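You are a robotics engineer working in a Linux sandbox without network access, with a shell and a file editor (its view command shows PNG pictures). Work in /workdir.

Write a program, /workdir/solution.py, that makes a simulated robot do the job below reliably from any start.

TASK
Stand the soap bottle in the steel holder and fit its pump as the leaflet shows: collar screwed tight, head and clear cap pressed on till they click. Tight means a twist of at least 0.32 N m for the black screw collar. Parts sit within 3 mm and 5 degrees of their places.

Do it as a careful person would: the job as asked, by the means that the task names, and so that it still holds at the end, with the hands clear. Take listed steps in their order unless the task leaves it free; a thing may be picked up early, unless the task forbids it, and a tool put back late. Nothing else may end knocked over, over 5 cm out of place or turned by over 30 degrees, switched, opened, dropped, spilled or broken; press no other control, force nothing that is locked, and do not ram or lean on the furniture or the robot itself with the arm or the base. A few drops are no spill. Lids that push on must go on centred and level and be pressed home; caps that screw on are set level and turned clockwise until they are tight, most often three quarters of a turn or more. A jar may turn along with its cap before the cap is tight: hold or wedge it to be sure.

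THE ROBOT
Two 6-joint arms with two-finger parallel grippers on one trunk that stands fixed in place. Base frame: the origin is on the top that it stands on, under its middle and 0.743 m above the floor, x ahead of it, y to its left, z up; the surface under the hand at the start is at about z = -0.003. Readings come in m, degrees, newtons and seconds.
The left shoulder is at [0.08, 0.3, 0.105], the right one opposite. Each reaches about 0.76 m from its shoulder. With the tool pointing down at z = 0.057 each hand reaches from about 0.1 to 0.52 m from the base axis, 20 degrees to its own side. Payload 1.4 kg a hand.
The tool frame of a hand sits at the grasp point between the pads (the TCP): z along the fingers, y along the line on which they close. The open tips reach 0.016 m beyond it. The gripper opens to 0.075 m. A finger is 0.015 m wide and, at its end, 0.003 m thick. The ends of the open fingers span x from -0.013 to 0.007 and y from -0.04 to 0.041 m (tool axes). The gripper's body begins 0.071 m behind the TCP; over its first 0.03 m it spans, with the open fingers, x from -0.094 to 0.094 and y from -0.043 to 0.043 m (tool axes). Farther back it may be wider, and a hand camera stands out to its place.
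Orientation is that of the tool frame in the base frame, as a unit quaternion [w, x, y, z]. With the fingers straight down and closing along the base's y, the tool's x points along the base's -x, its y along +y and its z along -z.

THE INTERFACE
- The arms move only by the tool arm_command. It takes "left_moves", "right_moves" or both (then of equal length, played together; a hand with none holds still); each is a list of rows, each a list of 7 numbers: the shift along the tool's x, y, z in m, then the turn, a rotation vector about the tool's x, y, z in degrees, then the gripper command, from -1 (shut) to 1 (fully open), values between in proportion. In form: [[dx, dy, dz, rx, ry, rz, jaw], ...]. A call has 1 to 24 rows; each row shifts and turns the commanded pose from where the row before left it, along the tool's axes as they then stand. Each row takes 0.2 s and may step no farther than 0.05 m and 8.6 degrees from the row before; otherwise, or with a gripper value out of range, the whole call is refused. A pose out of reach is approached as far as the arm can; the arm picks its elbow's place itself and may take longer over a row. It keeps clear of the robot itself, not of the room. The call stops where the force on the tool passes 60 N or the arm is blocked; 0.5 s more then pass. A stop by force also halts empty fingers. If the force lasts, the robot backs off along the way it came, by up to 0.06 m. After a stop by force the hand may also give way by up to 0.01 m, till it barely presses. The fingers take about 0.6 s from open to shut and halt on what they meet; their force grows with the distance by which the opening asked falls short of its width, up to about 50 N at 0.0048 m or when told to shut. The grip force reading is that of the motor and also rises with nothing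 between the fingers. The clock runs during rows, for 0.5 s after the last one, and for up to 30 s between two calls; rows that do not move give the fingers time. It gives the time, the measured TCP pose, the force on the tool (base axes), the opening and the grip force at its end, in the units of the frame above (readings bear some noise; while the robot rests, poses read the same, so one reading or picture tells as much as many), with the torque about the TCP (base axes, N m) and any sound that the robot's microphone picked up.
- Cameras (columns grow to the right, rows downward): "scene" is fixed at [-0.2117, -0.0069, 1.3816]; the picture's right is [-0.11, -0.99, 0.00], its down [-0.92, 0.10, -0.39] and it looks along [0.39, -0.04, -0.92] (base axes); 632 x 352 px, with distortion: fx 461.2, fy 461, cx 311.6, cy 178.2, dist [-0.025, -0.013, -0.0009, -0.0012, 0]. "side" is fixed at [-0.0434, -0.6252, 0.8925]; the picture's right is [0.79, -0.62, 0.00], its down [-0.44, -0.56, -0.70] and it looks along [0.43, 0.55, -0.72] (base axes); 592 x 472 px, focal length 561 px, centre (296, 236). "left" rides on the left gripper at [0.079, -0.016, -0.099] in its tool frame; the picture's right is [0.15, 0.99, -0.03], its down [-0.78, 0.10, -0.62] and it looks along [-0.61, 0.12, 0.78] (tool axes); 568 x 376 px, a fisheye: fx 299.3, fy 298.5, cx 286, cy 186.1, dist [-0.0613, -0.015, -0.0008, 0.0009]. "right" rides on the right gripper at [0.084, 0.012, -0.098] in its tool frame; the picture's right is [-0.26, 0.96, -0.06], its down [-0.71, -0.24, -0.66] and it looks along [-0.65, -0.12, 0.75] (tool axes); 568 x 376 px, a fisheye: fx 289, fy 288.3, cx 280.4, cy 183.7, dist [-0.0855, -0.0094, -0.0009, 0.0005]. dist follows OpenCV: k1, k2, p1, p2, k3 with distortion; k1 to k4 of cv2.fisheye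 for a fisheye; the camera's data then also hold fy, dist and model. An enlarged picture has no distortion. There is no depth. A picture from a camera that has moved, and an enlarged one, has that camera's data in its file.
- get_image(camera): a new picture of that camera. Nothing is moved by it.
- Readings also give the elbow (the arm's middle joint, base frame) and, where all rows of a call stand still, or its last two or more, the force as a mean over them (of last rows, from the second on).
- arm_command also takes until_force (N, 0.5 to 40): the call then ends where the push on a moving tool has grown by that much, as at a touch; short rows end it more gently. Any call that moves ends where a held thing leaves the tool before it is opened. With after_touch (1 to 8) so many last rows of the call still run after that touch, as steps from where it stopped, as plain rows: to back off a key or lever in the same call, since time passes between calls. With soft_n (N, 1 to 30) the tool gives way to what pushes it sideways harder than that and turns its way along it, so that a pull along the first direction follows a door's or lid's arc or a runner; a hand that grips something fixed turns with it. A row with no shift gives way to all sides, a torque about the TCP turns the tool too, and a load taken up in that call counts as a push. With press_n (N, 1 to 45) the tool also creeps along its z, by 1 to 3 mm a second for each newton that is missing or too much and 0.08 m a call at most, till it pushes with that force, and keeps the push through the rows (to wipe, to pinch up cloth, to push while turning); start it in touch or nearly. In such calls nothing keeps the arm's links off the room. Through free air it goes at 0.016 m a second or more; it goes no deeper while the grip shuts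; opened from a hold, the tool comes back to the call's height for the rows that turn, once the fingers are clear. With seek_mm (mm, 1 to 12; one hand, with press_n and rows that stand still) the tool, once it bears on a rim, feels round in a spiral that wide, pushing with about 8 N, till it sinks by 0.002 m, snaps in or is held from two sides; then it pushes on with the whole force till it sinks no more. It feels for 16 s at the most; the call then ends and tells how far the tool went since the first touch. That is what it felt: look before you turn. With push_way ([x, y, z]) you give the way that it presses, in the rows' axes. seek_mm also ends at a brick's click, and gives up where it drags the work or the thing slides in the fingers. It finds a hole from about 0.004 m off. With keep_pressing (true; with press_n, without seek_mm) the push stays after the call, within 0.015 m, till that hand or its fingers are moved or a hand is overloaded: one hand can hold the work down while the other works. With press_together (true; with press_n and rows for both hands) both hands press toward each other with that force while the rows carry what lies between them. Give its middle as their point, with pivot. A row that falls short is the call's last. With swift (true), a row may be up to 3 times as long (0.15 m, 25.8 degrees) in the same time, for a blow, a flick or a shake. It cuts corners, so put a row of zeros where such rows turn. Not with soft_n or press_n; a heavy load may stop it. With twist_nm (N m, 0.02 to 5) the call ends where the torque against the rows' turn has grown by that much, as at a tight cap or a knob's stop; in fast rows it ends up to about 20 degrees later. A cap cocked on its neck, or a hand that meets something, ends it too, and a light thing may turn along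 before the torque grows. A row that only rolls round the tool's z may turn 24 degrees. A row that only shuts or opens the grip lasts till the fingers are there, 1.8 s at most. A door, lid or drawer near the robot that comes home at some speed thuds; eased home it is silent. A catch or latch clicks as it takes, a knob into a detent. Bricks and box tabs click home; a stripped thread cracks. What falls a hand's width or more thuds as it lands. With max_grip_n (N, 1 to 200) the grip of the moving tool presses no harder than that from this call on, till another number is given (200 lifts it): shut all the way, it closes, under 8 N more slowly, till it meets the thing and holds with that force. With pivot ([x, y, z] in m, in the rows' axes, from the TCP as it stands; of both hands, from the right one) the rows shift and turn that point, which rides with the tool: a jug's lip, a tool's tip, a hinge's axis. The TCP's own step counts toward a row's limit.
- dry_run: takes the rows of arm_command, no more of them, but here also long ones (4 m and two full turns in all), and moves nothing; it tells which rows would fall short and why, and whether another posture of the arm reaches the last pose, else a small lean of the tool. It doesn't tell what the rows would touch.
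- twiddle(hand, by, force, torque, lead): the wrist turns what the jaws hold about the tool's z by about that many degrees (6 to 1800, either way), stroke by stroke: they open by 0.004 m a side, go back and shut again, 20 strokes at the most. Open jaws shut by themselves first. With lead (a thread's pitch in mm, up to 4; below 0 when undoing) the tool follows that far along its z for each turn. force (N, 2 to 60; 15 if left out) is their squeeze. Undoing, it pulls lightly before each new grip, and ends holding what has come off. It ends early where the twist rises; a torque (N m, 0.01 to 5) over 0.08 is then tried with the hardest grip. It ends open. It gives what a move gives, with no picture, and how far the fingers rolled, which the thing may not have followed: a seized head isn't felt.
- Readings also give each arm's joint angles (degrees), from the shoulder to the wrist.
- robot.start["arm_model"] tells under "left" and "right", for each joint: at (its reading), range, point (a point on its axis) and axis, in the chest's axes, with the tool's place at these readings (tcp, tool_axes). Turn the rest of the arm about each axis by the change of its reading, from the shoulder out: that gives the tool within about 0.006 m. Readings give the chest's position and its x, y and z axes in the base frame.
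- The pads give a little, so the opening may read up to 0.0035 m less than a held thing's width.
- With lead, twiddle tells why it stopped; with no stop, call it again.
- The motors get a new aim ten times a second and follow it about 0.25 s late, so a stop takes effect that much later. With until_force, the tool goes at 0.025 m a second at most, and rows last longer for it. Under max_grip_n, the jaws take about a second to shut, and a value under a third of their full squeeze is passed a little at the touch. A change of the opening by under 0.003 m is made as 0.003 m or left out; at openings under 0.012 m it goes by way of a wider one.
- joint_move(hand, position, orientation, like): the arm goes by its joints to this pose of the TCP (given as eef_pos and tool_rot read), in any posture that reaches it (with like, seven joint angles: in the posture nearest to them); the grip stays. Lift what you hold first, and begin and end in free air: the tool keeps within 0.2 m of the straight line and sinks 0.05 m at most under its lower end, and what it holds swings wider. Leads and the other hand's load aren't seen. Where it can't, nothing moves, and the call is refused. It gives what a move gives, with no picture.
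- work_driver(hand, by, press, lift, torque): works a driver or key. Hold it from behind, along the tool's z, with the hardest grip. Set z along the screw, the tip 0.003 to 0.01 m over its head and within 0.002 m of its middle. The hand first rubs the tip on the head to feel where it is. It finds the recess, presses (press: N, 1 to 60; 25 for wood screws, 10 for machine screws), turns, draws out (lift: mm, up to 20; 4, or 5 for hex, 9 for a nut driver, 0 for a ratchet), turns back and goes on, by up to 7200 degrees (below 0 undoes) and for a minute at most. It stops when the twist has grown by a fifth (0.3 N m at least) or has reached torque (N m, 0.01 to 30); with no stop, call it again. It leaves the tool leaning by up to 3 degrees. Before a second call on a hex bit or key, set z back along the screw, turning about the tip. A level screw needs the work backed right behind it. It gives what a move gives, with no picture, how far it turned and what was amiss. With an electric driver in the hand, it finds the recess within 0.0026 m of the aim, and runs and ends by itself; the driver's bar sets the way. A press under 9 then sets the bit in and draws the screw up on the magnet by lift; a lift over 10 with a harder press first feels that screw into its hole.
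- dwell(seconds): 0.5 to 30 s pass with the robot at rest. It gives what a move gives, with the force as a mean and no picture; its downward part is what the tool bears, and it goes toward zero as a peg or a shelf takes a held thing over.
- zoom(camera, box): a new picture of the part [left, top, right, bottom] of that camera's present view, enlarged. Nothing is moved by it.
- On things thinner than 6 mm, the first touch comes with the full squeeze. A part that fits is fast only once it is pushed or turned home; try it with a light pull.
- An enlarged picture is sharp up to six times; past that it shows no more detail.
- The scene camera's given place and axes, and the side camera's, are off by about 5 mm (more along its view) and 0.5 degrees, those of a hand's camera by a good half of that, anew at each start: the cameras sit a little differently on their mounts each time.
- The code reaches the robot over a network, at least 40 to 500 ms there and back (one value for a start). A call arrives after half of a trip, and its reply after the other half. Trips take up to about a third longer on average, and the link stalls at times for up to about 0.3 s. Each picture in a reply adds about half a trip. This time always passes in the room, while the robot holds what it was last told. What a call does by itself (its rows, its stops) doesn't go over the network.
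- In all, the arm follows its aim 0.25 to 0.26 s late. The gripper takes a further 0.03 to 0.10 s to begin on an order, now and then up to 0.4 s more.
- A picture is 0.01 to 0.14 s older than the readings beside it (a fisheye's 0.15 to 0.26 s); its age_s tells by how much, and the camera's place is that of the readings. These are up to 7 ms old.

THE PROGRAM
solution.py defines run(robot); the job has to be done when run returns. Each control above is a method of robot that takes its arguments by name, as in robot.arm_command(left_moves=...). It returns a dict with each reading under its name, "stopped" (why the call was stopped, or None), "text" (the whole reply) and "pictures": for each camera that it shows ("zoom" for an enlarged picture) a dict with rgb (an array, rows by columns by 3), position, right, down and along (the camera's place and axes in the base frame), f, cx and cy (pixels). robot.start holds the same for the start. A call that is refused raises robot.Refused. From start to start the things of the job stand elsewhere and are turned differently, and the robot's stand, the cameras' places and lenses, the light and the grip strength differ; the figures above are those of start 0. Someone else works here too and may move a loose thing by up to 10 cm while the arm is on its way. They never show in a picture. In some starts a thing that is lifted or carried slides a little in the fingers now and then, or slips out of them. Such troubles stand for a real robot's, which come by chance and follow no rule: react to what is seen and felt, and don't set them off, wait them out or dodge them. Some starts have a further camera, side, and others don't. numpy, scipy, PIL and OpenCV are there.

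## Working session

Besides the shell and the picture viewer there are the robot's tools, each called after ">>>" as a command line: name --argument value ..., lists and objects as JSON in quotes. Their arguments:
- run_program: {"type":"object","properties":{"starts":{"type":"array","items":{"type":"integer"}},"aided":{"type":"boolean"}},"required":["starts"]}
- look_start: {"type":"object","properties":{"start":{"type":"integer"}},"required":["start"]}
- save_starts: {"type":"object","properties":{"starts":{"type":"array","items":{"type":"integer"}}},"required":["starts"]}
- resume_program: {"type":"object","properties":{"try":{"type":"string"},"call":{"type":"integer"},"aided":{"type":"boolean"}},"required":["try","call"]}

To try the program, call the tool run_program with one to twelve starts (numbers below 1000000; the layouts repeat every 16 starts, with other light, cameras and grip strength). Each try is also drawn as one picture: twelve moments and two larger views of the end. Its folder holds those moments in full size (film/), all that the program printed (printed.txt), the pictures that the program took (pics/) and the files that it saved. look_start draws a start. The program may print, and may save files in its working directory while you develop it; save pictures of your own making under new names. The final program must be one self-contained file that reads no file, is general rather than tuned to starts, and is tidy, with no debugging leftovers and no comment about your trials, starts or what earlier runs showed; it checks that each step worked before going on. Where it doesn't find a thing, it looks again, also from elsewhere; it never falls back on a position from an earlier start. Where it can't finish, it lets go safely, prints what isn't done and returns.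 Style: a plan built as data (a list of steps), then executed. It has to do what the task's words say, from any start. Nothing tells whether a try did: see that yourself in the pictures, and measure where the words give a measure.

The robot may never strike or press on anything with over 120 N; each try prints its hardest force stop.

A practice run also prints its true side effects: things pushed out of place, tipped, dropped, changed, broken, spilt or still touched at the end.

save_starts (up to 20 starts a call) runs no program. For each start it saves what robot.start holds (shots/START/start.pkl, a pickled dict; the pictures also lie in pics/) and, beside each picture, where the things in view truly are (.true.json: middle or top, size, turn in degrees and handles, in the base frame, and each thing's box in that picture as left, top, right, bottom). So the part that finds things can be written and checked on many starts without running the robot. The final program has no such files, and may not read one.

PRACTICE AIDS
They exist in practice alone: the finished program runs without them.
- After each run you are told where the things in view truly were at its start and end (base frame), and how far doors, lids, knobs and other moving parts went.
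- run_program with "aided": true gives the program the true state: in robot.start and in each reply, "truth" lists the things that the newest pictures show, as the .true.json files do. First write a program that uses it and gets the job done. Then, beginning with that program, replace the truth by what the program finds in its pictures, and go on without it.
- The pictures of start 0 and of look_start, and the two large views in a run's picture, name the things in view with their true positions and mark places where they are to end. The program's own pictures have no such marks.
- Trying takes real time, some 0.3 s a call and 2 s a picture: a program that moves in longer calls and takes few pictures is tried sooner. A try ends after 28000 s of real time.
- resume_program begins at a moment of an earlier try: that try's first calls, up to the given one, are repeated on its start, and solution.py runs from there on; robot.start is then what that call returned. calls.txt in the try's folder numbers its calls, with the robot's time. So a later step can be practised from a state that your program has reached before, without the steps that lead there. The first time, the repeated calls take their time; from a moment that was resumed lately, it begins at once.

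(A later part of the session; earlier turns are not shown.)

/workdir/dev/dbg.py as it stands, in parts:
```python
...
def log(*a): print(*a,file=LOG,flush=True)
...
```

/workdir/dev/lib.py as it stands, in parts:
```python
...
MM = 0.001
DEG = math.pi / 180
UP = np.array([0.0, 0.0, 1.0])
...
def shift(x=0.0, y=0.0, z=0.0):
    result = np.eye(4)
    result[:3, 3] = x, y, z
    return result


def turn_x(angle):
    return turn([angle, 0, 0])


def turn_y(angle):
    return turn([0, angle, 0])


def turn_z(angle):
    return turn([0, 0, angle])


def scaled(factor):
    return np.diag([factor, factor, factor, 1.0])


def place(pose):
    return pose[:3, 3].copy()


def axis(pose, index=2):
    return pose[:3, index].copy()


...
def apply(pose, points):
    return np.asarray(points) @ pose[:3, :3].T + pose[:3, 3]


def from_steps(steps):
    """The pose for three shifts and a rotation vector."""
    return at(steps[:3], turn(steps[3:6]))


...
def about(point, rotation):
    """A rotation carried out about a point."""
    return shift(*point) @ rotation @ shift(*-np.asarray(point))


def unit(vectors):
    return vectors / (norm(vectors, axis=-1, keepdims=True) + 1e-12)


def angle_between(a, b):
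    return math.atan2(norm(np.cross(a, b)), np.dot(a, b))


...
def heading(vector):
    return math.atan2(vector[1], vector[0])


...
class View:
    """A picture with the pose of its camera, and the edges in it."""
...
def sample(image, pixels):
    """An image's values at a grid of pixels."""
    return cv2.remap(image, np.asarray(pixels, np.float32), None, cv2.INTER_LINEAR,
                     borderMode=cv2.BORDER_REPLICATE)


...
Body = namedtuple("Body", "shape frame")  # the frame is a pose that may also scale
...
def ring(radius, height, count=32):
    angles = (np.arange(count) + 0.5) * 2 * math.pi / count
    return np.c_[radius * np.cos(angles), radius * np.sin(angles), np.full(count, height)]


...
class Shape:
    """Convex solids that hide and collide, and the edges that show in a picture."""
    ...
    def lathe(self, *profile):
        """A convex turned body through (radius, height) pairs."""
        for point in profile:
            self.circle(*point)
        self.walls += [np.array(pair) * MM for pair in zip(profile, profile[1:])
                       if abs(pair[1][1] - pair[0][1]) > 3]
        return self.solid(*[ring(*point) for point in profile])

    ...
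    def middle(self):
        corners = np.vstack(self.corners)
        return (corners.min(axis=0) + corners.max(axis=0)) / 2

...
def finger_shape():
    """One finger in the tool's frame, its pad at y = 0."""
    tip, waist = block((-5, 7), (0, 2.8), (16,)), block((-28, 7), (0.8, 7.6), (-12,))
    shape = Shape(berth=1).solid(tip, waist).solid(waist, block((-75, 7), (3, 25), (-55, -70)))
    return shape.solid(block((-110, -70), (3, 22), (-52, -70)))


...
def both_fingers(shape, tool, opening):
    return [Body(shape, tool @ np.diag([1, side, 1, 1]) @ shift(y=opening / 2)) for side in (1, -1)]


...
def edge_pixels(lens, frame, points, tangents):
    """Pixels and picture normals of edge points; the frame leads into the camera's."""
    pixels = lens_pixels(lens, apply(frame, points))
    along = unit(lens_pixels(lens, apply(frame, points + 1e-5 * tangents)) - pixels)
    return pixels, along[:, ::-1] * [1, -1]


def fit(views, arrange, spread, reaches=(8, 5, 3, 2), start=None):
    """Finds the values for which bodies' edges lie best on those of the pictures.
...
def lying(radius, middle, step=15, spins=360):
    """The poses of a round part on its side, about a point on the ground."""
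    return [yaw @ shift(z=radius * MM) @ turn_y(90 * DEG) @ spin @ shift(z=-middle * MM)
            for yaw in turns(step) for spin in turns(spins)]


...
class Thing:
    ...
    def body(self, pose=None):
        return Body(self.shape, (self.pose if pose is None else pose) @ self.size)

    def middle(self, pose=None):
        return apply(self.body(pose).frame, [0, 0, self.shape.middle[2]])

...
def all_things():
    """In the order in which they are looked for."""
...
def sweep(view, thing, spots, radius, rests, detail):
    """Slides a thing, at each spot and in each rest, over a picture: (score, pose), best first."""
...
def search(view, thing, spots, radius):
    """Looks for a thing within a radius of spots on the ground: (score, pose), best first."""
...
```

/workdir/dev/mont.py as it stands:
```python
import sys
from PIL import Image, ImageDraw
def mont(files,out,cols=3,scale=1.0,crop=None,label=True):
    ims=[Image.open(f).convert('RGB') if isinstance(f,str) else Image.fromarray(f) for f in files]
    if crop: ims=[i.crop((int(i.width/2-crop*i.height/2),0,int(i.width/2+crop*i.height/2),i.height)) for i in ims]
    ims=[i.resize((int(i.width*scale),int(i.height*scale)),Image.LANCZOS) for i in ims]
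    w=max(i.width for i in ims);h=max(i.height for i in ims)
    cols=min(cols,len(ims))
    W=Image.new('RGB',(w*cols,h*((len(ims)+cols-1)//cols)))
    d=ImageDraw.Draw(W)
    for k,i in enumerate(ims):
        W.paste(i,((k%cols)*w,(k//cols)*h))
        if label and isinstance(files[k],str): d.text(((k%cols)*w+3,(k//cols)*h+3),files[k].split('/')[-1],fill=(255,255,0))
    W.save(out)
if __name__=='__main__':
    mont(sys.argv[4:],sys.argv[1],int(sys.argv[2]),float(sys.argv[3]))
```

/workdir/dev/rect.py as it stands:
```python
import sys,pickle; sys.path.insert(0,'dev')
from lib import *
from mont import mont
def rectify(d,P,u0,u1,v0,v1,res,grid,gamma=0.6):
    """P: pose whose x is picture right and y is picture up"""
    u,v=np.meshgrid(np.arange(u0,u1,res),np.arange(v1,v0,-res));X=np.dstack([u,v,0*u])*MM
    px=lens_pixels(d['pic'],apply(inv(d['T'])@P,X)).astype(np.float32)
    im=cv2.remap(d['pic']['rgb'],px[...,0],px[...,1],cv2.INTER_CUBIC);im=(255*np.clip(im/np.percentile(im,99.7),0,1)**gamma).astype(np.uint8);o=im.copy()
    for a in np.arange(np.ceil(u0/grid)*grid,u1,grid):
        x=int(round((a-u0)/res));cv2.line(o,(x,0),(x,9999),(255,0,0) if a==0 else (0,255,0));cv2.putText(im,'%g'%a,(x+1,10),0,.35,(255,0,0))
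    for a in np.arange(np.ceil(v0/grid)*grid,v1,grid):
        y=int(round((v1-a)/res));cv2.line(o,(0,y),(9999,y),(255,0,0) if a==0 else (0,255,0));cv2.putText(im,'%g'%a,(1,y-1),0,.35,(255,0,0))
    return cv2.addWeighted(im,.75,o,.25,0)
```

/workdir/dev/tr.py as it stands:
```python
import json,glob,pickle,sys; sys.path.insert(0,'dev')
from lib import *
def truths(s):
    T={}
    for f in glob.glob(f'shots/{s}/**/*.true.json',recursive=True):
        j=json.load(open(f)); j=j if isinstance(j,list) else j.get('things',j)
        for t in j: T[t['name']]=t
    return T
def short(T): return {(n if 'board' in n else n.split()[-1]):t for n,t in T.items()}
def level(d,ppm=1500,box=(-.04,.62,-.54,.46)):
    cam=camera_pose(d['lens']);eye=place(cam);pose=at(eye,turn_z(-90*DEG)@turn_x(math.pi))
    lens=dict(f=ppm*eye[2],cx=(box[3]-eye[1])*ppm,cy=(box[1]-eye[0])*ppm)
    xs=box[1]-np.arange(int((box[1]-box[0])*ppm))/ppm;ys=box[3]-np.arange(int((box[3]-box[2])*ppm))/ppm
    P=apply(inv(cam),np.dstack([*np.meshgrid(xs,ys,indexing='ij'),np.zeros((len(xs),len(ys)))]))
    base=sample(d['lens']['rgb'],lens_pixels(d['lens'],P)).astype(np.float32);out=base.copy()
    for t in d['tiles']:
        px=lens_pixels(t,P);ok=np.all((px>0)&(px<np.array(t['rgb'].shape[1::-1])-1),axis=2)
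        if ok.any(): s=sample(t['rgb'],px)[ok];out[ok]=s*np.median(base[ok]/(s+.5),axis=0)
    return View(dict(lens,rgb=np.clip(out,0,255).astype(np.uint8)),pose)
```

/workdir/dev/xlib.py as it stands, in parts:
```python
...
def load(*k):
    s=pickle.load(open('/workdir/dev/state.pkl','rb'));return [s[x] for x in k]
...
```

>>> run_program --starts '[17,18,19,20,21,22,23,24,25,29,31,46]' --aided true

```text
start 17: the program ran to its end; ended at 158 s after 87 calls; force stops 0; side effects: none; picture: runs/028_start17/film.png
truly, at the start (base frame, m): steel holder middle [0.336, -0.064, 0.015], turned -175.0 degrees; hand soap bottle middle [0.396, 0.092, 0.06], turned -167.0 degrees; foaming pump middle [0.414, 0.184, 0.08], turned 6.0 degrees; black screw collar middle [0.387, -0.196, 0.02], turned 173.0 degrees; white pump head middle [0.217, -0.164, 0.01], turned -117.0 degrees; clear cap middle [0.258, -0.29, 0.026], turned 170.0 degrees; cap board middle [0.339, -0.243, 0.003], turned -95.0 degrees; bottle board middle [0.37, 0.152, 0.054], turned -92.0 degrees; pump leaflet middle [0.55, -0.424, 0.126], turned -87.0 degrees
truly, at the end (base frame, m): steel holder middle [0.336, -0.064, 0.015], turned -175.0 degrees; hand soap bottle middle [0.396, 0.092, 0.06], turned -167.0 degrees; foaming pump middle [0.414, 0.184, 0.08], turned 6.0 degrees; black screw collar middle [0.387, -0.196, 0.02], turned 173.0 degrees; white pump head middle [0.217, -0.164, 0.01], turned -117.0 degrees; clear cap middle [0.258, -0.29, 0.026], turned 170.0 degrees; cap board middle [0.339, -0.243, 0.003], turned -95.0 degrees; pump leaflet middle [0.55, -0.424, 0.126], turned -87.0 degrees

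start 18: the program ran to its end; ended at 154 s after 89 calls; force stops 0; side effects: none; picture: runs/028_start18/film.png
truly, at the start (base frame, m): steel holder middle [0.351, -0.006, 0.006], turned -74.0 degrees; hand soap bottle middle [0.336, 0.203, 0.05], turned 54.0 degrees; foaming pump middle [0.416, 0.17, 0.069], turned -89.0 degrees; black screw collar middle [0.237, -0.155, 0.007], turned -178.0 degrees; white pump head middle [0.324, -0.214, 0.009], turned 141.0 degrees; clear cap middle [0.189, -0.201, 0.009], turned 74.0 degrees; cap board middle [0.293, -0.261, -0.005], turned -121.0 degrees; bottle board middle [0.369, 0.145, 0.044], turned -100.0 degrees; pump leaflet middle [0.563, -0.413, 0.114], turned -98.0 degrees
truly, at the end (base frame, m): steel holder middle [0.351, -0.006, 0.006], turned -74.0 degrees; hand soap bottle middle [0.336, 0.203, 0.05], turned 54.0 degrees; foaming pump middle [0.416, 0.17, 0.069], turned -89.0 degrees; black screw collar middle [0.237, -0.155, 0.007], turned -178.0 degrees; white pump head middle [0.324, -0.214, 0.009], turned 141.0 degrees; clear cap middle [0.189, -0.201, 0.009], turned 74.0 degrees; cap board middle [0.293, -0.261, -0.005], turned -121.0 degrees; pump leaflet middle [0.563, -0.413, 0.114], turned -98.0 degrees; bottle board middle [0.369, 0.145, 0.044], turned -100.0 degrees

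start 19: the program ran to its end; ended at 136 s after 92 calls; force stops 0; side effects: none; picture: runs/028_start19/film.png
truly, at the start (base frame, m): steel holder middle [0.347, -0.025, 0.01], turned -172.0 degrees; hand soap bottle middle [0.398, 0.126, 0.054], turned -74.0 degrees; foaming pump middle [0.379, 0.215, 0.074], turned -2.0 degrees; black screw collar middle [0.324, -0.324, 0.014], turned -112.0 degrees; white pump head middle [0.385, -0.224, 0.004], turned 2.0 degrees; clear cap middle [0.188, -0.305, 0.012], turned 0.0 degrees; pump leaflet middle [0.533, -0.291, 0.135], turned -95.0 degrees; bottle board middle [0.336, 0.181, 0.048], turned -89.0 degrees; cap board middle [0.31, -0.314, -0.002], turned -89.0 degrees
truly, at the end (base frame, m): steel holder middle [0.347, -0.025, 0.01], turned -172.0 degrees; hand soap bottle middle [0.398, 0.126, 0.054], turned -74.0 degrees; foaming pump middle [0.379, 0.215, 0.074], turned -2.0 degrees; black screw collar middle [0.324, -0.324, 0.014], turned -112.0 degrees; white pump head middle [0.385, -0.224, 0.004], turned 2.0 degrees; clear cap middle [0.188, -0.305, 0.012], turned 0.0 degrees; cap board middle [0.31, -0.314, -0.002], turned -89.0 degrees; pump leaflet middle [0.533, -0.291, 0.135], turned -95.0 degrees

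start 20: the program ran to its end; ended at 119 s after 90 calls; force stops 0; side effects: none; picture: runs/028_start20/film.png
truly, at the start (base frame, m): steel holder middle [0.254, -0.098, 0.007], turned -3.0 degrees; hand soap bottle middle [0.34, 0.076, 0.052], turned -168.0 degrees; foaming pump middle [0.287, 0.14, 0.071], turned 82.0 degrees; black screw collar middle [0.253, -0.311, 0.012], turned -106.0 degrees; white pump head middle [0.283, -0.347, 0.01], turned 135.0 degrees; clear cap middle [0.34, -0.309, 0.018], turned 85.0 degrees; pump leaflet middle [0.507, -0.356, 0.128], turned -91.0 degrees; cap board middle [0.282, -0.344, -0.005], turned -91.0 degrees; bottle board middle [0.259, 0.093, 0.045], turned -68.0 degrees
truly, at the end (base frame, m): steel holder middle [0.254, -0.098, 0.007], turned -3.0 degrees; hand soap bottle middle [0.34, 0.076, 0.052], turned -168.0 degrees; foaming pump middle [0.287, 0.14, 0.071], turned 82.0 degrees; black screw collar middle [0.253, -0.311, 0.012], turned -106.0 degrees; white pump head middle [0.283, -0.347, 0.01], turned 135.0 degrees; clear cap middle [0.34, -0.309, 0.018], turned 85.0 degrees; cap board middle [0.282, -0.344, -0.005], turned -91.0 degrees; pump leaflet middle [0.507, -0.356, 0.128], turned -91.0 degrees

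start 21: the program ran to its end; ended at 132 s after 90 calls; force stops 0; side effects: none; picture: runs/028_start21/film.png
truly, at the start (base frame, m): steel holder middle [0.269, -0.022, 0.01], turned -45.0 degrees; hand soap bottle middle [0.317, 0.114, 0.055], turned 4.0 degrees; foaming pump middle [0.371, 0.209, 0.075], turned -115.0 degrees; black screw collar middle [0.221, -0.213, 0.015], turned -38.0 degrees; white pump head middle [0.294, -0.299, 0.012], turned 9.0 degrees; clear cap middle [0.317, -0.22, 0.021], turned -17.0 degrees; pump leaflet middle [0.509, -0.394, 0.131], turned -82.0 degrees; bottle board middle [0.325, 0.178, 0.049], turned -93.0 degrees; cap board middle [0.271, -0.274, -0.002], turned -100.0 degrees
truly, at the end (base frame, m): steel holder middle [0.269, -0.022, 0.01], turned -45.0 degrees; hand soap bottle middle [0.317, 0.114, 0.055], turned 4.0 degrees; foaming pump middle [0.371, 0.209, 0.075], turned -115.0 degrees; black screw collar middle [0.221, -0.213, 0.015], turned -38.0 degrees; white pump head middle [0.294, -0.299, 0.012], turned 9.0 degrees; clear cap middle [0.317, -0.22, 0.021], turned -17.0 degrees; cap board middle [0.271, -0.274, -0.002], turned -100.0 degrees; pump leaflet middle [0.509, -0.394, 0.131], turned -82.0 degrees

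start 22: the program ran to its end; ended at 130 s after 90 calls; force stops 0; side effects: none; picture: runs/028_start22/film.png
truly, at the start (base frame, m): steel holder middle [0.319, -0.071, 0.016], turned 158.0 degrees; hand soap bottle middle [0.318, 0.104, 0.062], turned -115.0 degrees; foaming pump middle [0.387, 0.162, 0.082], turned -25.0 degrees; black screw collar middle [0.223, -0.276, 0.021], turned 145.0 degrees; white pump head middle [0.265, -0.331, 0.018], turned -179.0 degrees; clear cap middle [0.303, -0.338, 0.026], turned 80.0 degrees; pump leaflet middle [0.546, -0.339, 0.14], turned -91.0 degrees; bottle board middle [0.337, 0.135, 0.055], turned -99.0 degrees; cap board middle [0.256, -0.321, 0.003], turned -79.0 degrees
truly, at the end (base frame, m): steel holder middle [0.319, -0.071, 0.016], turned 158.0 degrees; hand soap bottle middle [0.318, 0.104, 0.062], turned -115.0 degrees; foaming pump middle [0.387, 0.162, 0.082], turned -25.0 degrees; black screw collar middle [0.223, -0.276, 0.021], turned 145.0 degrees; white pump head middle [0.265, -0.331, 0.018], turned -179.0 degrees; clear cap middle [0.303, -0.338, 0.026], turned 80.0 degrees; cap board middle [0.256, -0.321, 0.003], turned -79.0 degrees; pump leaflet middle [0.546, -0.339, 0.14], turned -91.0 degrees

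start 23: the program ran to its end; ended at 146 s after 102 calls; force stops 0; side effects: none; picture: runs/028_start23/film.png
truly, at the start (base frame, m): steel holder middle [0.361, -0.139, 0.013], turned 38.0 degrees; hand soap bottle middle [0.356, 0.115, 0.056], turned 127.0 degrees; foaming pump middle [0.351, 0.181, 0.075], turned -14.0 degrees; black screw collar middle [0.34, -0.281, 0.018], turned 177.0 degrees; white pump head middle [0.428, -0.333, 0.008], turned -151.0 degrees; clear cap middle [0.249, -0.304, 0.024], turned -20.0 degrees; cap board middle [0.318, -0.336, 0.002], turned -84.0 degrees; bottle board middle [0.317, 0.141, 0.05], turned -77.0 degrees; pump leaflet middle [0.556, -0.378, 0.123], turned -86.0 degrees
truly, at the end (base frame, m): steel holder middle [0.361, -0.139, 0.013], turned 38.0 degrees; hand soap bottle middle [0.356, 0.115, 0.056], turned 127.0 degrees; foaming pump middle [0.351, 0.181, 0.075], turned -14.0 degrees; black screw collar middle [0.34, -0.281, 0.018], turned 177.0 degrees; white pump head middle [0.428, -0.333, 0.008], turned -151.0 degrees; clear cap middle [0.249, -0.304, 0.024], turned -20.0 degrees; cap board middle [0.318, -0.336, 0.002], turned -84.0 degrees; pump leaflet middle [0.556, -0.378, 0.123], turned -86.0 degrees

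start 24: the program ran to its end; ended at 132 s after 79 calls; force stops 0; side effects: none; picture: runs/028_start24/film.png
truly, at the start (base frame, m): steel holder middle [0.264, -0.043, 0.007], turned 123.0 degrees; hand soap bottle middle [0.246, 0.171, 0.05], turned -15.0 degrees; foaming pump middle [0.301, 0.216, 0.07], turned 29.0 degrees; black screw collar middle [0.311, -0.26, 0.011], turned 169.0 degrees; white pump head middle [0.153, -0.248, 0.002], turned -85.0 degrees; clear cap middle [0.259, -0.226, 0.017], turned 63.0 degrees; pump leaflet middle [0.501, -0.293, 0.116], turned -87.0 degrees; bottle board middle [0.281, 0.166, 0.044], turned -60.0 degrees; cap board middle [0.261, -0.212, -0.005], turned -86.0 degrees
truly, at the end (base frame, m): steel holder middle [0.264, -0.043, 0.007], turned 123.0 degrees; hand soap bottle middle [0.246, 0.171, 0.05], turned -15.0 degrees; foaming pump middle [0.301, 0.216, 0.07], turned 29.0 degrees; black screw collar middle [0.311, -0.26, 0.011], turned 169.0 degrees; white pump head middle [0.153, -0.248, 0.002], turned -85.0 degrees; clear cap middle [0.259, -0.226, 0.017], turned 63.0 degrees; cap board middle [0.261, -0.212, -0.005], turned -86.0 degrees; pump leaflet middle [0.501, -0.293, 0.116], turned -87.0 degrees

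start 25: the program ran to its end; ended at 123 s after 89 calls; force stops 0; side effects: none; picture: runs/028_start25/film.png
truly, at the start (base frame, m): steel holder middle [0.286, -0.126, 0.012], turned 142.0 degrees; hand soap bottle middle [0.22, 0.036, 0.057], turned -141.0 degrees; foaming pump middle [0.326, 0.066, 0.077], turned 89.0 degrees; black screw collar middle [0.175, -0.284, 0.017], turned -109.0 degrees; white pump head middle [0.239, -0.34, 0.015], turned -2.0 degrees; clear cap middle [0.312, -0.385, 0.015], turned 96.0 degrees; pump leaflet middle [0.481, -0.461, 0.134], turned -96.0 degrees; cap board middle [0.209, -0.351, 0.0], turned -90.0 degrees; bottle board middle [0.278, 0.04, 0.051], turned -100.0 degrees
truly, at the end (base frame, m): steel holder middle [0.286, -0.126, 0.012], turned 142.0 degrees; hand soap bottle middle [0.22, 0.036, 0.057], turned -141.0 degrees; foaming pump middle [0.326, 0.066, 0.077], turned 89.0 degrees; black screw collar middle [0.175, -0.284, 0.017], turned -109.0 degrees; white pump head middle [0.239, -0.34, 0.015], turned -2.0 degrees; clear cap middle [0.312, -0.385, 0.015], turned 96.0 degrees; cap board middle [0.209, -0.351, 0.0], turned -90.0 degrees; pump leaflet middle [0.481, -0.461, 0.134], turned -96.0 degrees

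start 29: the program ran to its end; ended at 147 s after 95 calls; force stops 0; side effects: none; picture: runs/028_start29/film.png
truly, at the start (base frame, m): steel holder middle [0.266, 0.004, 0.01], turned -128.0 degrees; hand soap bottle middle [0.265, 0.292, 0.056], turned 135.0 degrees; foaming pump middle [0.323, 0.283, 0.076], turned 116.0 degrees; black screw collar middle [0.268, -0.084, 0.007], turned 178.0 degrees; white pump head middle [0.194, -0.214, 0.012], turned 90.0 degrees; clear cap middle [0.402, -0.198, 0.013], turned -2.0 degrees; bottle board middle [0.28, 0.246, 0.049], turned -88.0 degrees; pump leaflet middle [0.562, -0.222, 0.12], turned -84.0 degrees; cap board middle [0.28, -0.191, -0.002], turned -96.0 degrees
truly, at the end (base frame, m): steel holder middle [0.266, 0.004, 0.01], turned -128.0 degrees; hand soap bottle middle [0.265, 0.292, 0.056], turned 135.0 degrees; foaming pump middle [0.323, 0.283, 0.076], turned 116.0 degrees; black screw collar middle [0.268, -0.084, 0.007], turned 178.0 degrees; white pump head middle [0.194, -0.214, 0.012], turned 90.0 degrees; clear cap middle [0.402, -0.198, 0.013], turned -2.0 degrees; cap board middle [0.28, -0.191, -0.002], turned -96.0 degrees; pump leaflet middle [0.562, -0.222, 0.12], turned -84.0 degrees; bottle board middle [0.28, 0.246, 0.049], turned -88.0 degrees

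start 31: the program ran to its end; ended at 155 s after 102 calls; force stops 0; side effects: none; picture: runs/028_start31/film.png
truly, at the start (base frame, m): steel holder middle [0.257, -0.112, 0.007], turned 40.0 degrees; hand soap bottle middle [0.349, 0.044, 0.054], turned -57.0 degrees; foaming pump middle [0.355, 0.139, 0.074], turned 85.0 degrees; black screw collar middle [0.226, -0.37, 0.012], turned -147.0 degrees; white pump head middle [0.365, -0.327, 0.01], turned -60.0 degrees; clear cap middle [0.282, -0.338, 0.018], turned 117.0 degrees; cap board middle [0.292, -0.356, -0.005], turned -121.0 degrees; bottle board middle [0.315, 0.099, 0.047], turned -83.0 degrees; pump leaflet middle [0.556, -0.461, 0.114], turned -95.0 degrees
truly, at the end (base frame, m): steel holder middle [0.257, -0.112, 0.007], turned 40.0 degrees; hand soap bottle middle [0.349, 0.044, 0.054], turned -57.0 degrees; foaming pump middle [0.355, 0.139, 0.074], turned 85.0 degrees; black screw collar middle [0.226, -0.37, 0.012], turned -147.0 degrees; white pump head middle [0.365, -0.327, 0.01], turned -60.0 degrees; clear cap middle [0.282, -0.338, 0.018], turned 117.0 degrees; cap board middle [0.292, -0.356, -0.005], turned -121.0 degrees; pump leaflet middle [0.556, -0.461, 0.114], turned -95.0 degrees; type board middle [0.081, -0.381, -0.291], turned -91.0 degrees

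start 46: the program ran to its end; ended at 145 s after 93 calls; force stops 0; side effects: none; picture: runs/028_start46/film.png
truly, at the start (base frame, m): steel holder middle [0.346, -0.034, 0.015], turned 23.0 degrees; hand soap bottle middle [0.02, 0.112, 0.054], turned 11.0 degrees; foaming pump middle [0.16, 0.192, 0.077], turned -112.0 degrees; black screw collar middle [0.404, -0.162, 0.02], turned -104.0 degrees; white pump head middle [0.432, -0.218, 0.018], turned 2.0 degrees; clear cap middle [0.447, -0.132, 0.026], turned 133.0 degrees; cap board middle [0.405, -0.202, 0.003], turned -47.0 degrees; bottle board middle [0.148, 0.14, 0.052], turned -51.0 degrees; pump leaflet middle [0.687, -0.121, 0.138], turned -52.0 degrees
truly, at the end (base frame, m): steel holder middle [0.346, -0.034, 0.015], turned 23.0 degrees; hand soap bottle middle [0.02, 0.112, 0.054], turned 11.0 degrees; foaming pump middle [0.16, 0.192, 0.077], turned -112.0 degrees; black screw collar middle [0.404, -0.162, 0.02], turned -104.0 degrees; white pump head middle [0.432, -0.218, 0.018], turned 2.0 degrees; clear cap middle [0.447, -0.132, 0.026], turned 133.0 degrees; cap board middle [0.405, -0.202, 0.003], turned -47.0 degrees; pump leaflet middle [0.687, -0.121, 0.138], turned -52.0 degrees; bottle board middle [0.148, 0.14, 0.052], turned -51.0 degrees
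```

```bash
cd /workdir; for f in runs/028*/log.txt; do echo $f | cut -c10-16; grep -v -E "^(resid|left|right|first|calib|bottle|collar|head|cap) " $f | sed -E 's/(leaflet|rack|board)\[[^|]*\| //g; s/  +/ /g' | cut -c1-260; grep -o "table.*scale [0-9./]*" $f | tr '\n' ' '; grep ^calib $f | grep -o "holder[^|]*" ; done
```

```text
start17
survey holder[ 16 -12 1] t0/0 0.72| bottle[17 -9 -6] t1/0 0.66| pump[ 14 -12 2] t0/0 1.00| collar[ 19 -13 -7] t1/0 0.79| head[ 15 -12 1] t0/0 0.76| cap[ 17 -13 -7] t89/90 0.55| 18.375829134
table -3.5/-1 scale 1.003/0.997 holder[10 -1 -2] t0/0
start18
survey holder[10 8 10] t2/0 0.45| bottle[5 8 3] t0/0 0.74| pump[ 3 5 10] t0/0 1.00| collar[ 5 9 10] t12/14 0.62| head[5 7 2] t0/0 0.67| cap[ 7 8 10] t90/90 0.47| 22.017772288
table -9.1/-9 scale 0.970/0.963 holder[ 1 -2  0] t0/0
start19
survey holder[-6 4 6] t0/0 0.76| bottle[-1 2 0] t0/0 0.73| pump[-3 2 7] t0/0 1.00| collar[-7 4 -1] t0/0 0.81| head[-6 5 4] t90/90 0.54| cap[-8 9 6] t89/90 0.62| 22.774984518
table -10.0/-6 scale 0.994/0.991 holder[-8  1 -4] t0/0
start20
survey holder[3 5 9] t1/0 0.70| bottle[5 2 2] t0/0 0.49| pump[ 3 4 10] t0/0 1.00| collar[2 4 1] t0/0 0.70| head[2 4 1] t1/0 0.71| cap[2 5 1] t90/90 0.57| 15.398548673
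table -13.9/-9 scale 0.997/0.991 holder[-1  2 -5] t0/0
start21
survey holder[1 0 6] t0/0 0.80| bottle[9 5 1] t12/0 0.63| pump[2 1 7] t0/0 1.00| collar[ 1 -2 2] t8/0 0.70| head[-1 2 -1] t1/0 0.66| cap[ 2 -1 -2] t90/90 0.54| 21.291623792
table -8.3/-6 scale 1.016/1.014 holder[13  1 -2] t0/0
start22
survey holder[ 5 -11 0] t1/0 0.65| bottle[ 9 -11 -8] t2/0 0.66| pump[ 6 -11 1] t0/0 1.00| collar[ 5 -15 -7] t2/0 0.67| head[ 6 -19 -10] t90/0 0.70| cap[ 7 -16 -7] t91/90 0.46| 22.056037136
table -6.3/0 scale 1.031/1.026 holder[-4  3 -6] t0/0
start23
survey holder[ 3 -5 3] t1/0 0.56| bottle[ 4 -3 -3] t0/0 0.74| pump[ 3 -2 5] t0/0 1.00| collar[ 5 -9 -5] t0/0 0.70| head[ 5 -8 3] t0/0 0.64| cap[ 3 -8 -6] t90/90 0.42| 22.141011814
table -5.1/-2 scale 0.966/0.963 holder[ 2  0 -3] t0/0
start24
survey holder[10 6 8] t0/0 0.40| bottle[9 3 4] t0/0 0.60| pump[ 7 0 10] t0/0 1.00| collar[8 5 2] t0/0 0.67| head[10 7 6] t93/71 0.53| cap[8 5 1] t90/90 0.53| 21.434016169
no view head
no view head
table -8.5/-9 scale 0.981/0.980 holder[ 3 -6  0] t0/0
start25
survey holder[11 0 4] t0/0 0.63| bottle[11 0 -3] t0/0 0.72| pump[11 1 4] t0/0 1.00| collar[11 -4 -4] t2/0 0.63| head[12 -4 -4] t0/0 0.72| cap[12 0 4] t89/90 0.45| 16.111205364
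no view collar
table -5.2/-3 scale 0.996/0.997 holder[ 0  2 -1] t0/0
start29
survey holder[-8 -4 6] t0/0 0.69| bottle[-6 -2 -2] t1/0 0.68| pump[ 367 -130 -64] t92/0 0.33| collar[-8 -3 7] t0/0 0.75| head[-6 -2 -1] t1/0 0.60| cap[-6 -6 5] t92/90 0.35| 27.617449589
table -5.6/-6 scale 1.031/1.026 holder[ 4 -1  1] t0/0
start31
survey holder[ 4 -7 9] t0/0 0.76| bottle[ 355 -226 2] t15/0 0.83| pump[ 3 -10 8] t0/0 1.00| collar[ 2 -2 5] t10/0 0.67| head[-80 -27 -2] t89/0 0.58| cap[ 3 -2 1] t90/90 0.53| 21.374866754
table -8.6/-9 scale 1.039/1.032 holder[ 4 -1  1] t0/0
start46
survey holder[-16 -5 0] t1/0 0.57| bottle[-24 0 2] t14/10 0.65| pump[-13 -5 3] t0/0 1.00| collar[-16 -7 -7] t0/0 0.74| head[-15 -8 -7] t0/0 0.66| cap[163 205 -7] t84/90 0.48| 21.117943853
table -2.3/0 scale 0.967/0.968 holder[-10  -7  -2] t0/0
```

```bash
cd /workdir && cat > /tmp/b.py <<'E'
import sys,re; sys.path.insert(0,'dev')
from tr import *
from mont import mont
V=[]
for f in glob.glob('runs/02[78]*/log.txt'):
    for l in open(f):
        m=re.search(r'drift ([\d.]+) \[(.*?)\] \[(.*?)\]',l)
        if m: V.append([float(m[1])]+[float(x) for x in (m[2]+' '+m[3]).split()])
V=np.array(V);print(np.percentile(V[:,0],[0,5,50]),V[:,1:].std(0).round(2),np.abs(V[:,1:]).max(0))
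ims=[]
for f in sorted(glob.glob('runs/02[78]*/data.pkl')):
    D=pickle.load(open(f,'rb'))
    ims+=[s['pic']['rgb'][::-1,::-1] for s in D['shots'] if s['name']=='cap']
mont(ims[:24],'v/a.png',6,.45)
E
python3 /tmp/b.py
```

```text
[0.45 0.54 0.7 ] [1.54 1.43 1.36 0.15 0.17 0.18] [5.13 4.03 4.3  0.4  0.78 0.4 ]
```

View /workdir/v/a.png

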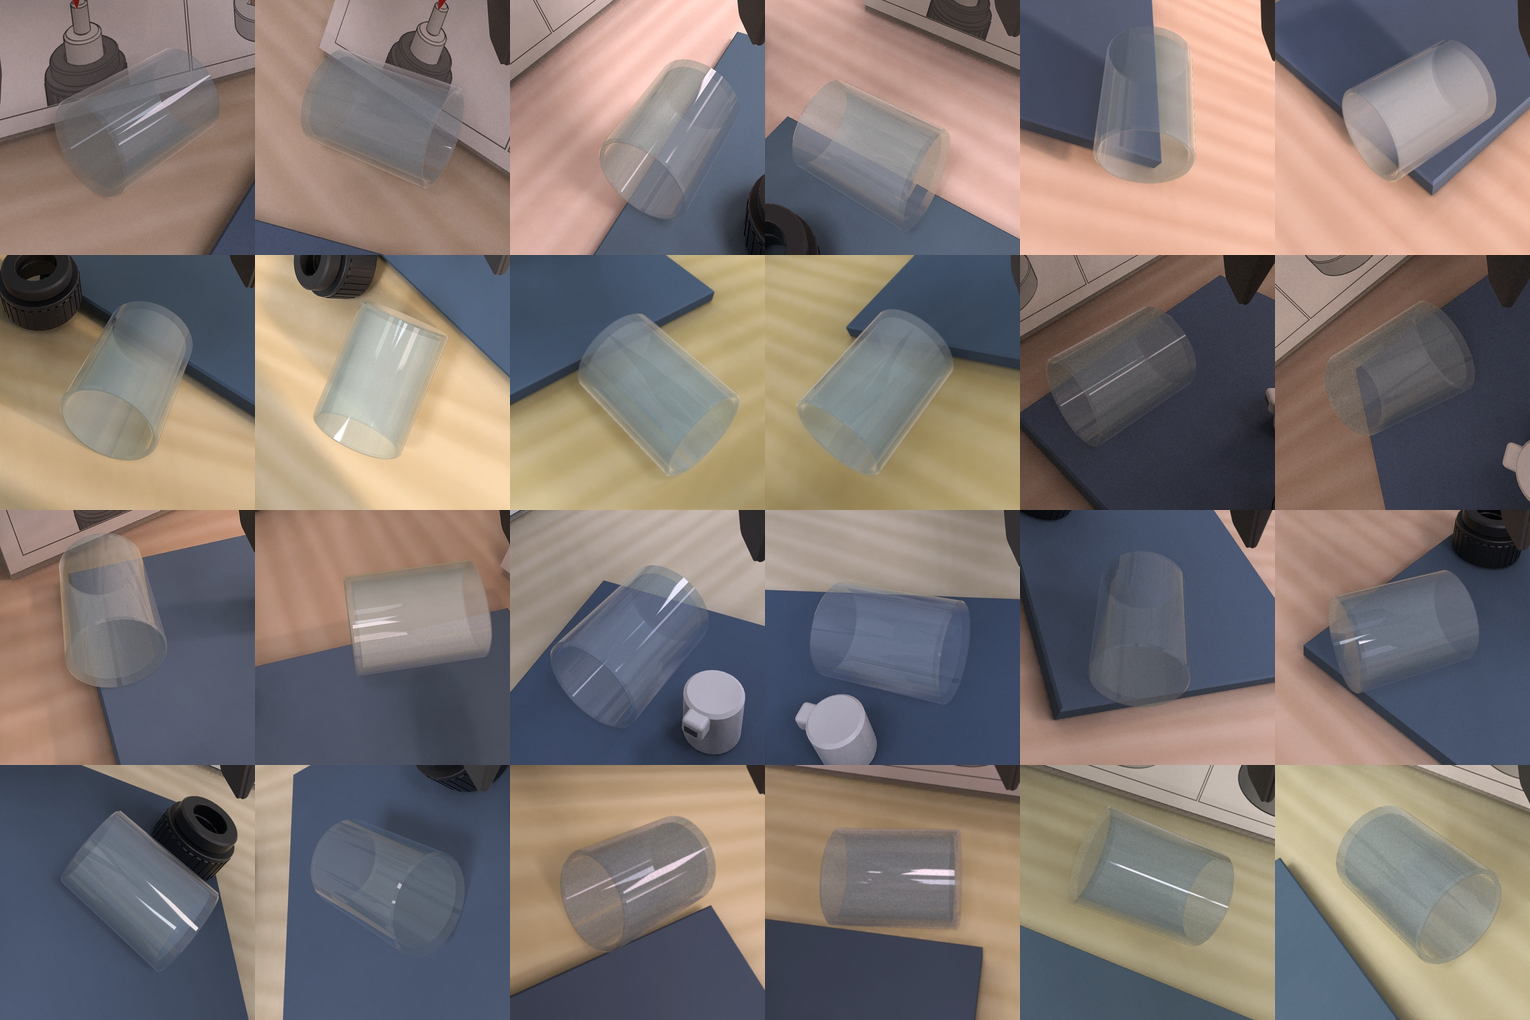

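```bash
cd /workdir && cat > /tmp/b.py <<'E'
import sys,re; sys.path.insert(0,'dev')
from tr import *
from mont import mont
from geo import draw
F=finger_shape();ims=[];out=[]
def mk(s): return View(s['pic'],s['T'],[(f,.8*MM) for f in both_fingers(F,inv(s['mount']),s['opening'])])
for f in sorted(glob.glob('runs/02[78]*/data.pkl')):
    D=pickle.load(open(f,'rb'));t=all_things()['cap'];t.size=scaled(D['scale']);o=[]
    for s in D['shots']:
        if s['name']!='cap': continue
        v=mk(s);c=np.array(s['truth']['centre']);z=D['table']+(c[2]-.0187-D['truth0']['holder']['foot_top_z'][0]>.004)*.0076
        sc,P,_=sweep(v,t,[np.r_[c[:2],z]],.02,lying(18.75,25,6),70)[0];res=[]
        for k in range(3):
            M=t.middle(P);r=fit([v],lambda x:([v.pose],[t.body(about(M,from_steps(x))@P)]),[.003,.003,.0015,2*DEG,2*DEG,4*DEG],(10,8,8,5,5,3,2,2))
            P=about(M,from_steps(r.values))@P;res.append((r.score,P));P=P@shift(z=.05*D['scale'])@turn_x(math.pi)
        b=max(res,key=lambda e:e[0]);o.append('%.2f '%sc+' '.join('%.2f'%e[0] for e in res)+' h%4d'%(heading(axis(b[1]))/DEG));out.append((s,b[1],D['scale']))
    print(f[9:16],*o,s['truth']['yaw'],sep=' | ')
pickle.dump(out,open('/tmp/caps.pkl','wb'))
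E
python3 /tmp/b.py
```

```text
start16 | 0.54 0.52 0.44 0.50 h 110 | 0.53 0.56 0.43 0.57 h 111 | 21.0
start30 | 0.57 0.55 0.42 0.56 h -50 | 0.55 0.37 0.38 0.43 h 130 | 133.0
start17 | 0.47 0.42 0.44 0.45 h 170 | 0.70 0.40 0.49 0.40 h -10 | 170.0
start18 | 0.65 0.61 0.52 0.62 h -16 | 0.59 0.54 0.50 0.55 h -15 | 74.0
start19 | 0.64 0.56 0.41 0.62 h   0 | 0.67 0.37 0.41 0.35 h 178 | 0.0
start20 | 0.36 0.65 0.50 0.65 h -94 | 0.62 0.61 0.56 0.60 h -94 | 85.0
start21 | 0.40 0.43 0.34 0.44 h 162 | 0.62 0.46 0.45 0.50 h 164 | -17.0
start22 | 0.60 0.60 0.51 0.61 h -87 | 0.67 0.59 0.52 0.60 h -87 | 80.0
start23 | 0.34 0.44 0.32 0.44 h 159 | 0.58 0.45 0.53 0.47 h 159 | -20.0
start24 | 0.26 0.41 0.45 0.63 h-118 | 0.29 0.50 0.40 0.53 h-119 | 63.0
start25 | 0.75 0.51 0.47 0.62 h -84 | 0.73 0.39 0.40 0.53 h -84 | 96.0
start29 | 0.55 0.48 0.44 0.50 h  87 | 0.68 0.49 0.47 0.61 h  87 | -2.0
start31 | 0.19 0.47 0.47 0.57 h 113 | 0.26 0.64 0.53 0.65 h 112 | 117.0
start46 | 0.51 0.38 0.49 0.40 h -49 | 0.53 0.38 0.35 0.38 h 129 | 133.0
```

```bash
cd /workdir && cat > /tmp/c.py <<'E'
import sys,re; sys.path.insert(0,'dev')
from tr import *
from mont import mont
from rect import rectify
C=pickle.load(open('/tmp/caps.pkl','rb'));ims=[]
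for i in (21,13,7,8,5,3):
    s,P,sc=C[i];e=apply(inv(P),place(s['T']));Q=P@scaled(sc)@turn_z(heading(e))@turn_y(-90*DEG)
    p=dict(s['pic']);g=cv2.GaussianBlur(p['rgb'].astype(np.float32),(0,0),1.2);p['rgb']=np.clip(128+5*(g-cv2.GaussianBlur(g,(0,0),14))*128/g.mean(),0,255).astype(np.uint8)
    ims.append(rectify(dict(pic=p,T=s['T']),Q,-14,64,-23,23,.15,50,1))
mont(ims,'v/a.png',3,1)
E
python3 /tmp/c.py
```

```text
(no output)
```

View /workdir/v/a.png

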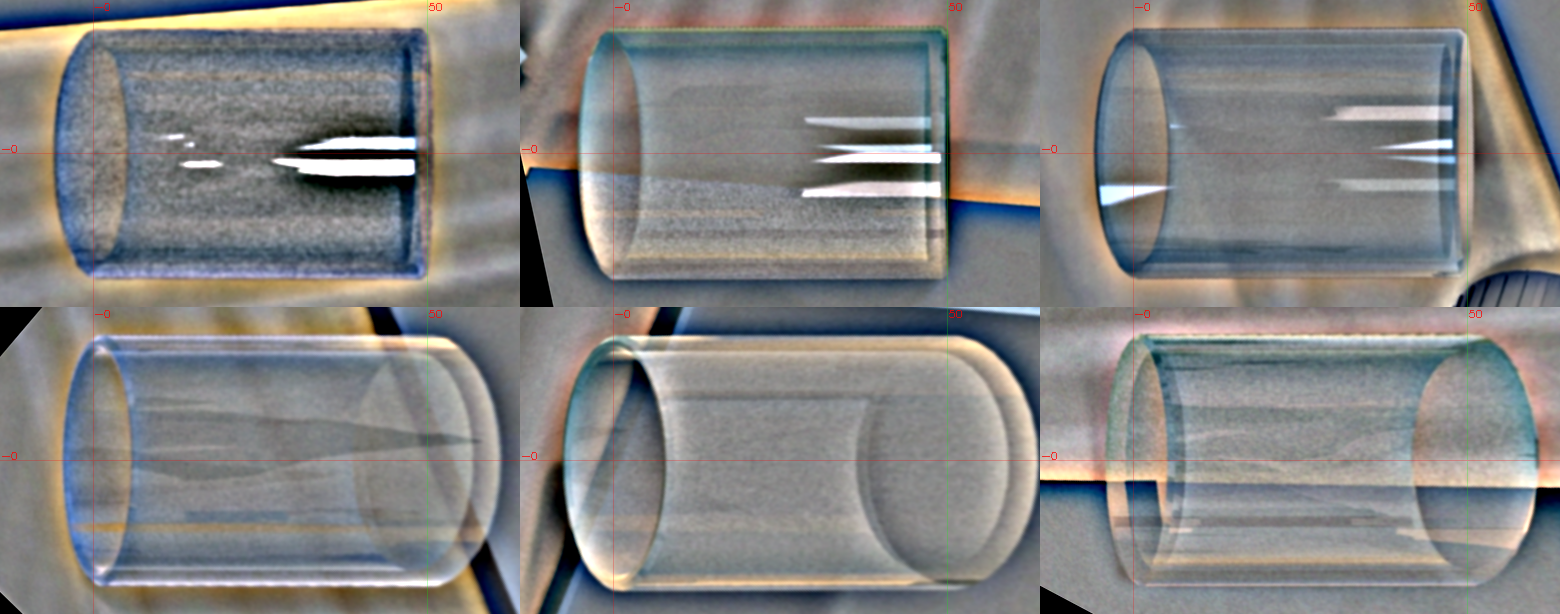

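```bash
cd /workdir && cat > /tmp/c.py <<'E'
import sys,re; sys.path.insert(0,'dev')
from tr import *
C=pickle.load(open('/tmp/caps.pkl','rb'));o=[]
sym=Shape().lathe((18.75,.4),(18.75,49.6));prof=[]
for i,(s,P,sc) in enumerate(C):
    v=View(s['pic'],s['T']);M=apply(P,[0,0,.025]);S=scaled(sc)
    r=fit([v],lambda x:([v.pose],[Body(sym,about(M,from_steps(x))@P@S)]),[.002,.002,.0015,2*DEG,2*DEG,3*DEG],(8,5,5,3,2,2));P=about(M,from_steps(r.values))@P;q=[];pr=[]
    for Q in (P,P@shift(z=.05*sc)@turn_x(math.pi)):
        e=apply(inv(Q@S),place(v.pose));row=[]
        for z in np.arange(45,50.1,.5):
            pts=ring(16.35,z,96)*MM;tg=unit(np.cross(UP,pts));k=(pts[:,:2]@unit(e[:2]))*np.sign(.047-e[2])>.003
            u,n=edge_pixels(v.lens,inv(v.pose)@Q@S,pts[k],tg[k]);d=sample(v.smooth,(u+2*n)[None])[0]-sample(v.smooth,(u-2*n)[None])[0];row.append(norm(np.median(d,axis=0)))
        pr.append(row);q.append(max(row[2:7]))
    prof.append(np.array(pr)[[0,1] if q[0]>q[1] else [1,0]])
    o.append('%.2f %.3f/%.3f h%4d a%3d'%(r.score,max(q),min(q),heading(axis(P)*(1 if q[0]>q[1] else -1))/DEG,angle_between(axis(P)*(1 if q[0]>q[1] else -1),place(v.pose)-M)/DEG))
for a in zip(o[::2],o[1::2]): print(*a,sep=' | ')
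print(np.mean(prof,0).round(3))
E
python3 /tmp/c.py
```

```text
0.62 0.045/0.006 h 110 a 57 | 0.58 0.081/0.017 h 111 a111
0.64 0.031/0.006 h -49 a126 | 0.62 0.077/0.011 h -50 a 67
0.62 0.033/0.016 h -10 a125 | 0.63 0.177/0.014 h -10 a118
0.68 0.201/0.006 h -16 a128 | 0.66 0.099/0.005 h -15 a 79
0.64 0.153/0.009 h   0 a112 | 0.48 0.009/0.003 h 179 a 68
0.72 0.096/0.010 h -94 a116 | 0.65 0.198/0.012 h -94 a 60
0.74 0.099/0.012 h 164 a 44 | 0.60 0.073/0.015 h 163 a 82
0.71 0.112/0.007 h -87 a123 | 0.65 0.089/0.010 h -87 a 68
0.57 0.082/0.016 h 160 a 50 | 0.68 0.039/0.008 h 159 a 69
0.69 0.165/0.068 h-118 a 90 | 0.49 0.130/0.028 h-119 a 49
0.65 0.200/0.007 h -83 a129 | 0.62 0.174/0.014 h -84 a 78
0.59 0.079/0.009 h  87 a 70 | 0.55 0.139/0.013 h  88 a125
0.58 0.109/0.015 h 113 a 45 | 0.70 0.093/0.080 h 112 a102
0.62 0.009/0.006 h -49 a129 | 0.35 0.097/0.020 h 129 a106
[[0.008 0.007 0.01  0.03  0.077 0.075 0.034 0.013 0.013 0.029 0.053]
 [0.007 0.006 0.006 0.01  0.01  0.01  0.009 0.009 0.019 0.033 0.062]]
```

```bash
cd /workdir
cat > /tmp/b.py <<'E'
import sys,re; sys.path.insert(0,'dev')
from tr import *
from mont import mont
ims=[]
for s,n in ((19,'head'),(46,'cap'),(18,'collar'),(46,'bottle')):
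    D=pickle.load(open(f'runs/028_start{s}/data.pkl','rb'))
    ims+=[s['pic']['rgb'][::-1,::-1] for s in D['shots'] if s['name']==n]
mont(ims,'v/a.png',6,.45)
E
python3 /tmp/b.py
```

```text
(no output)
```

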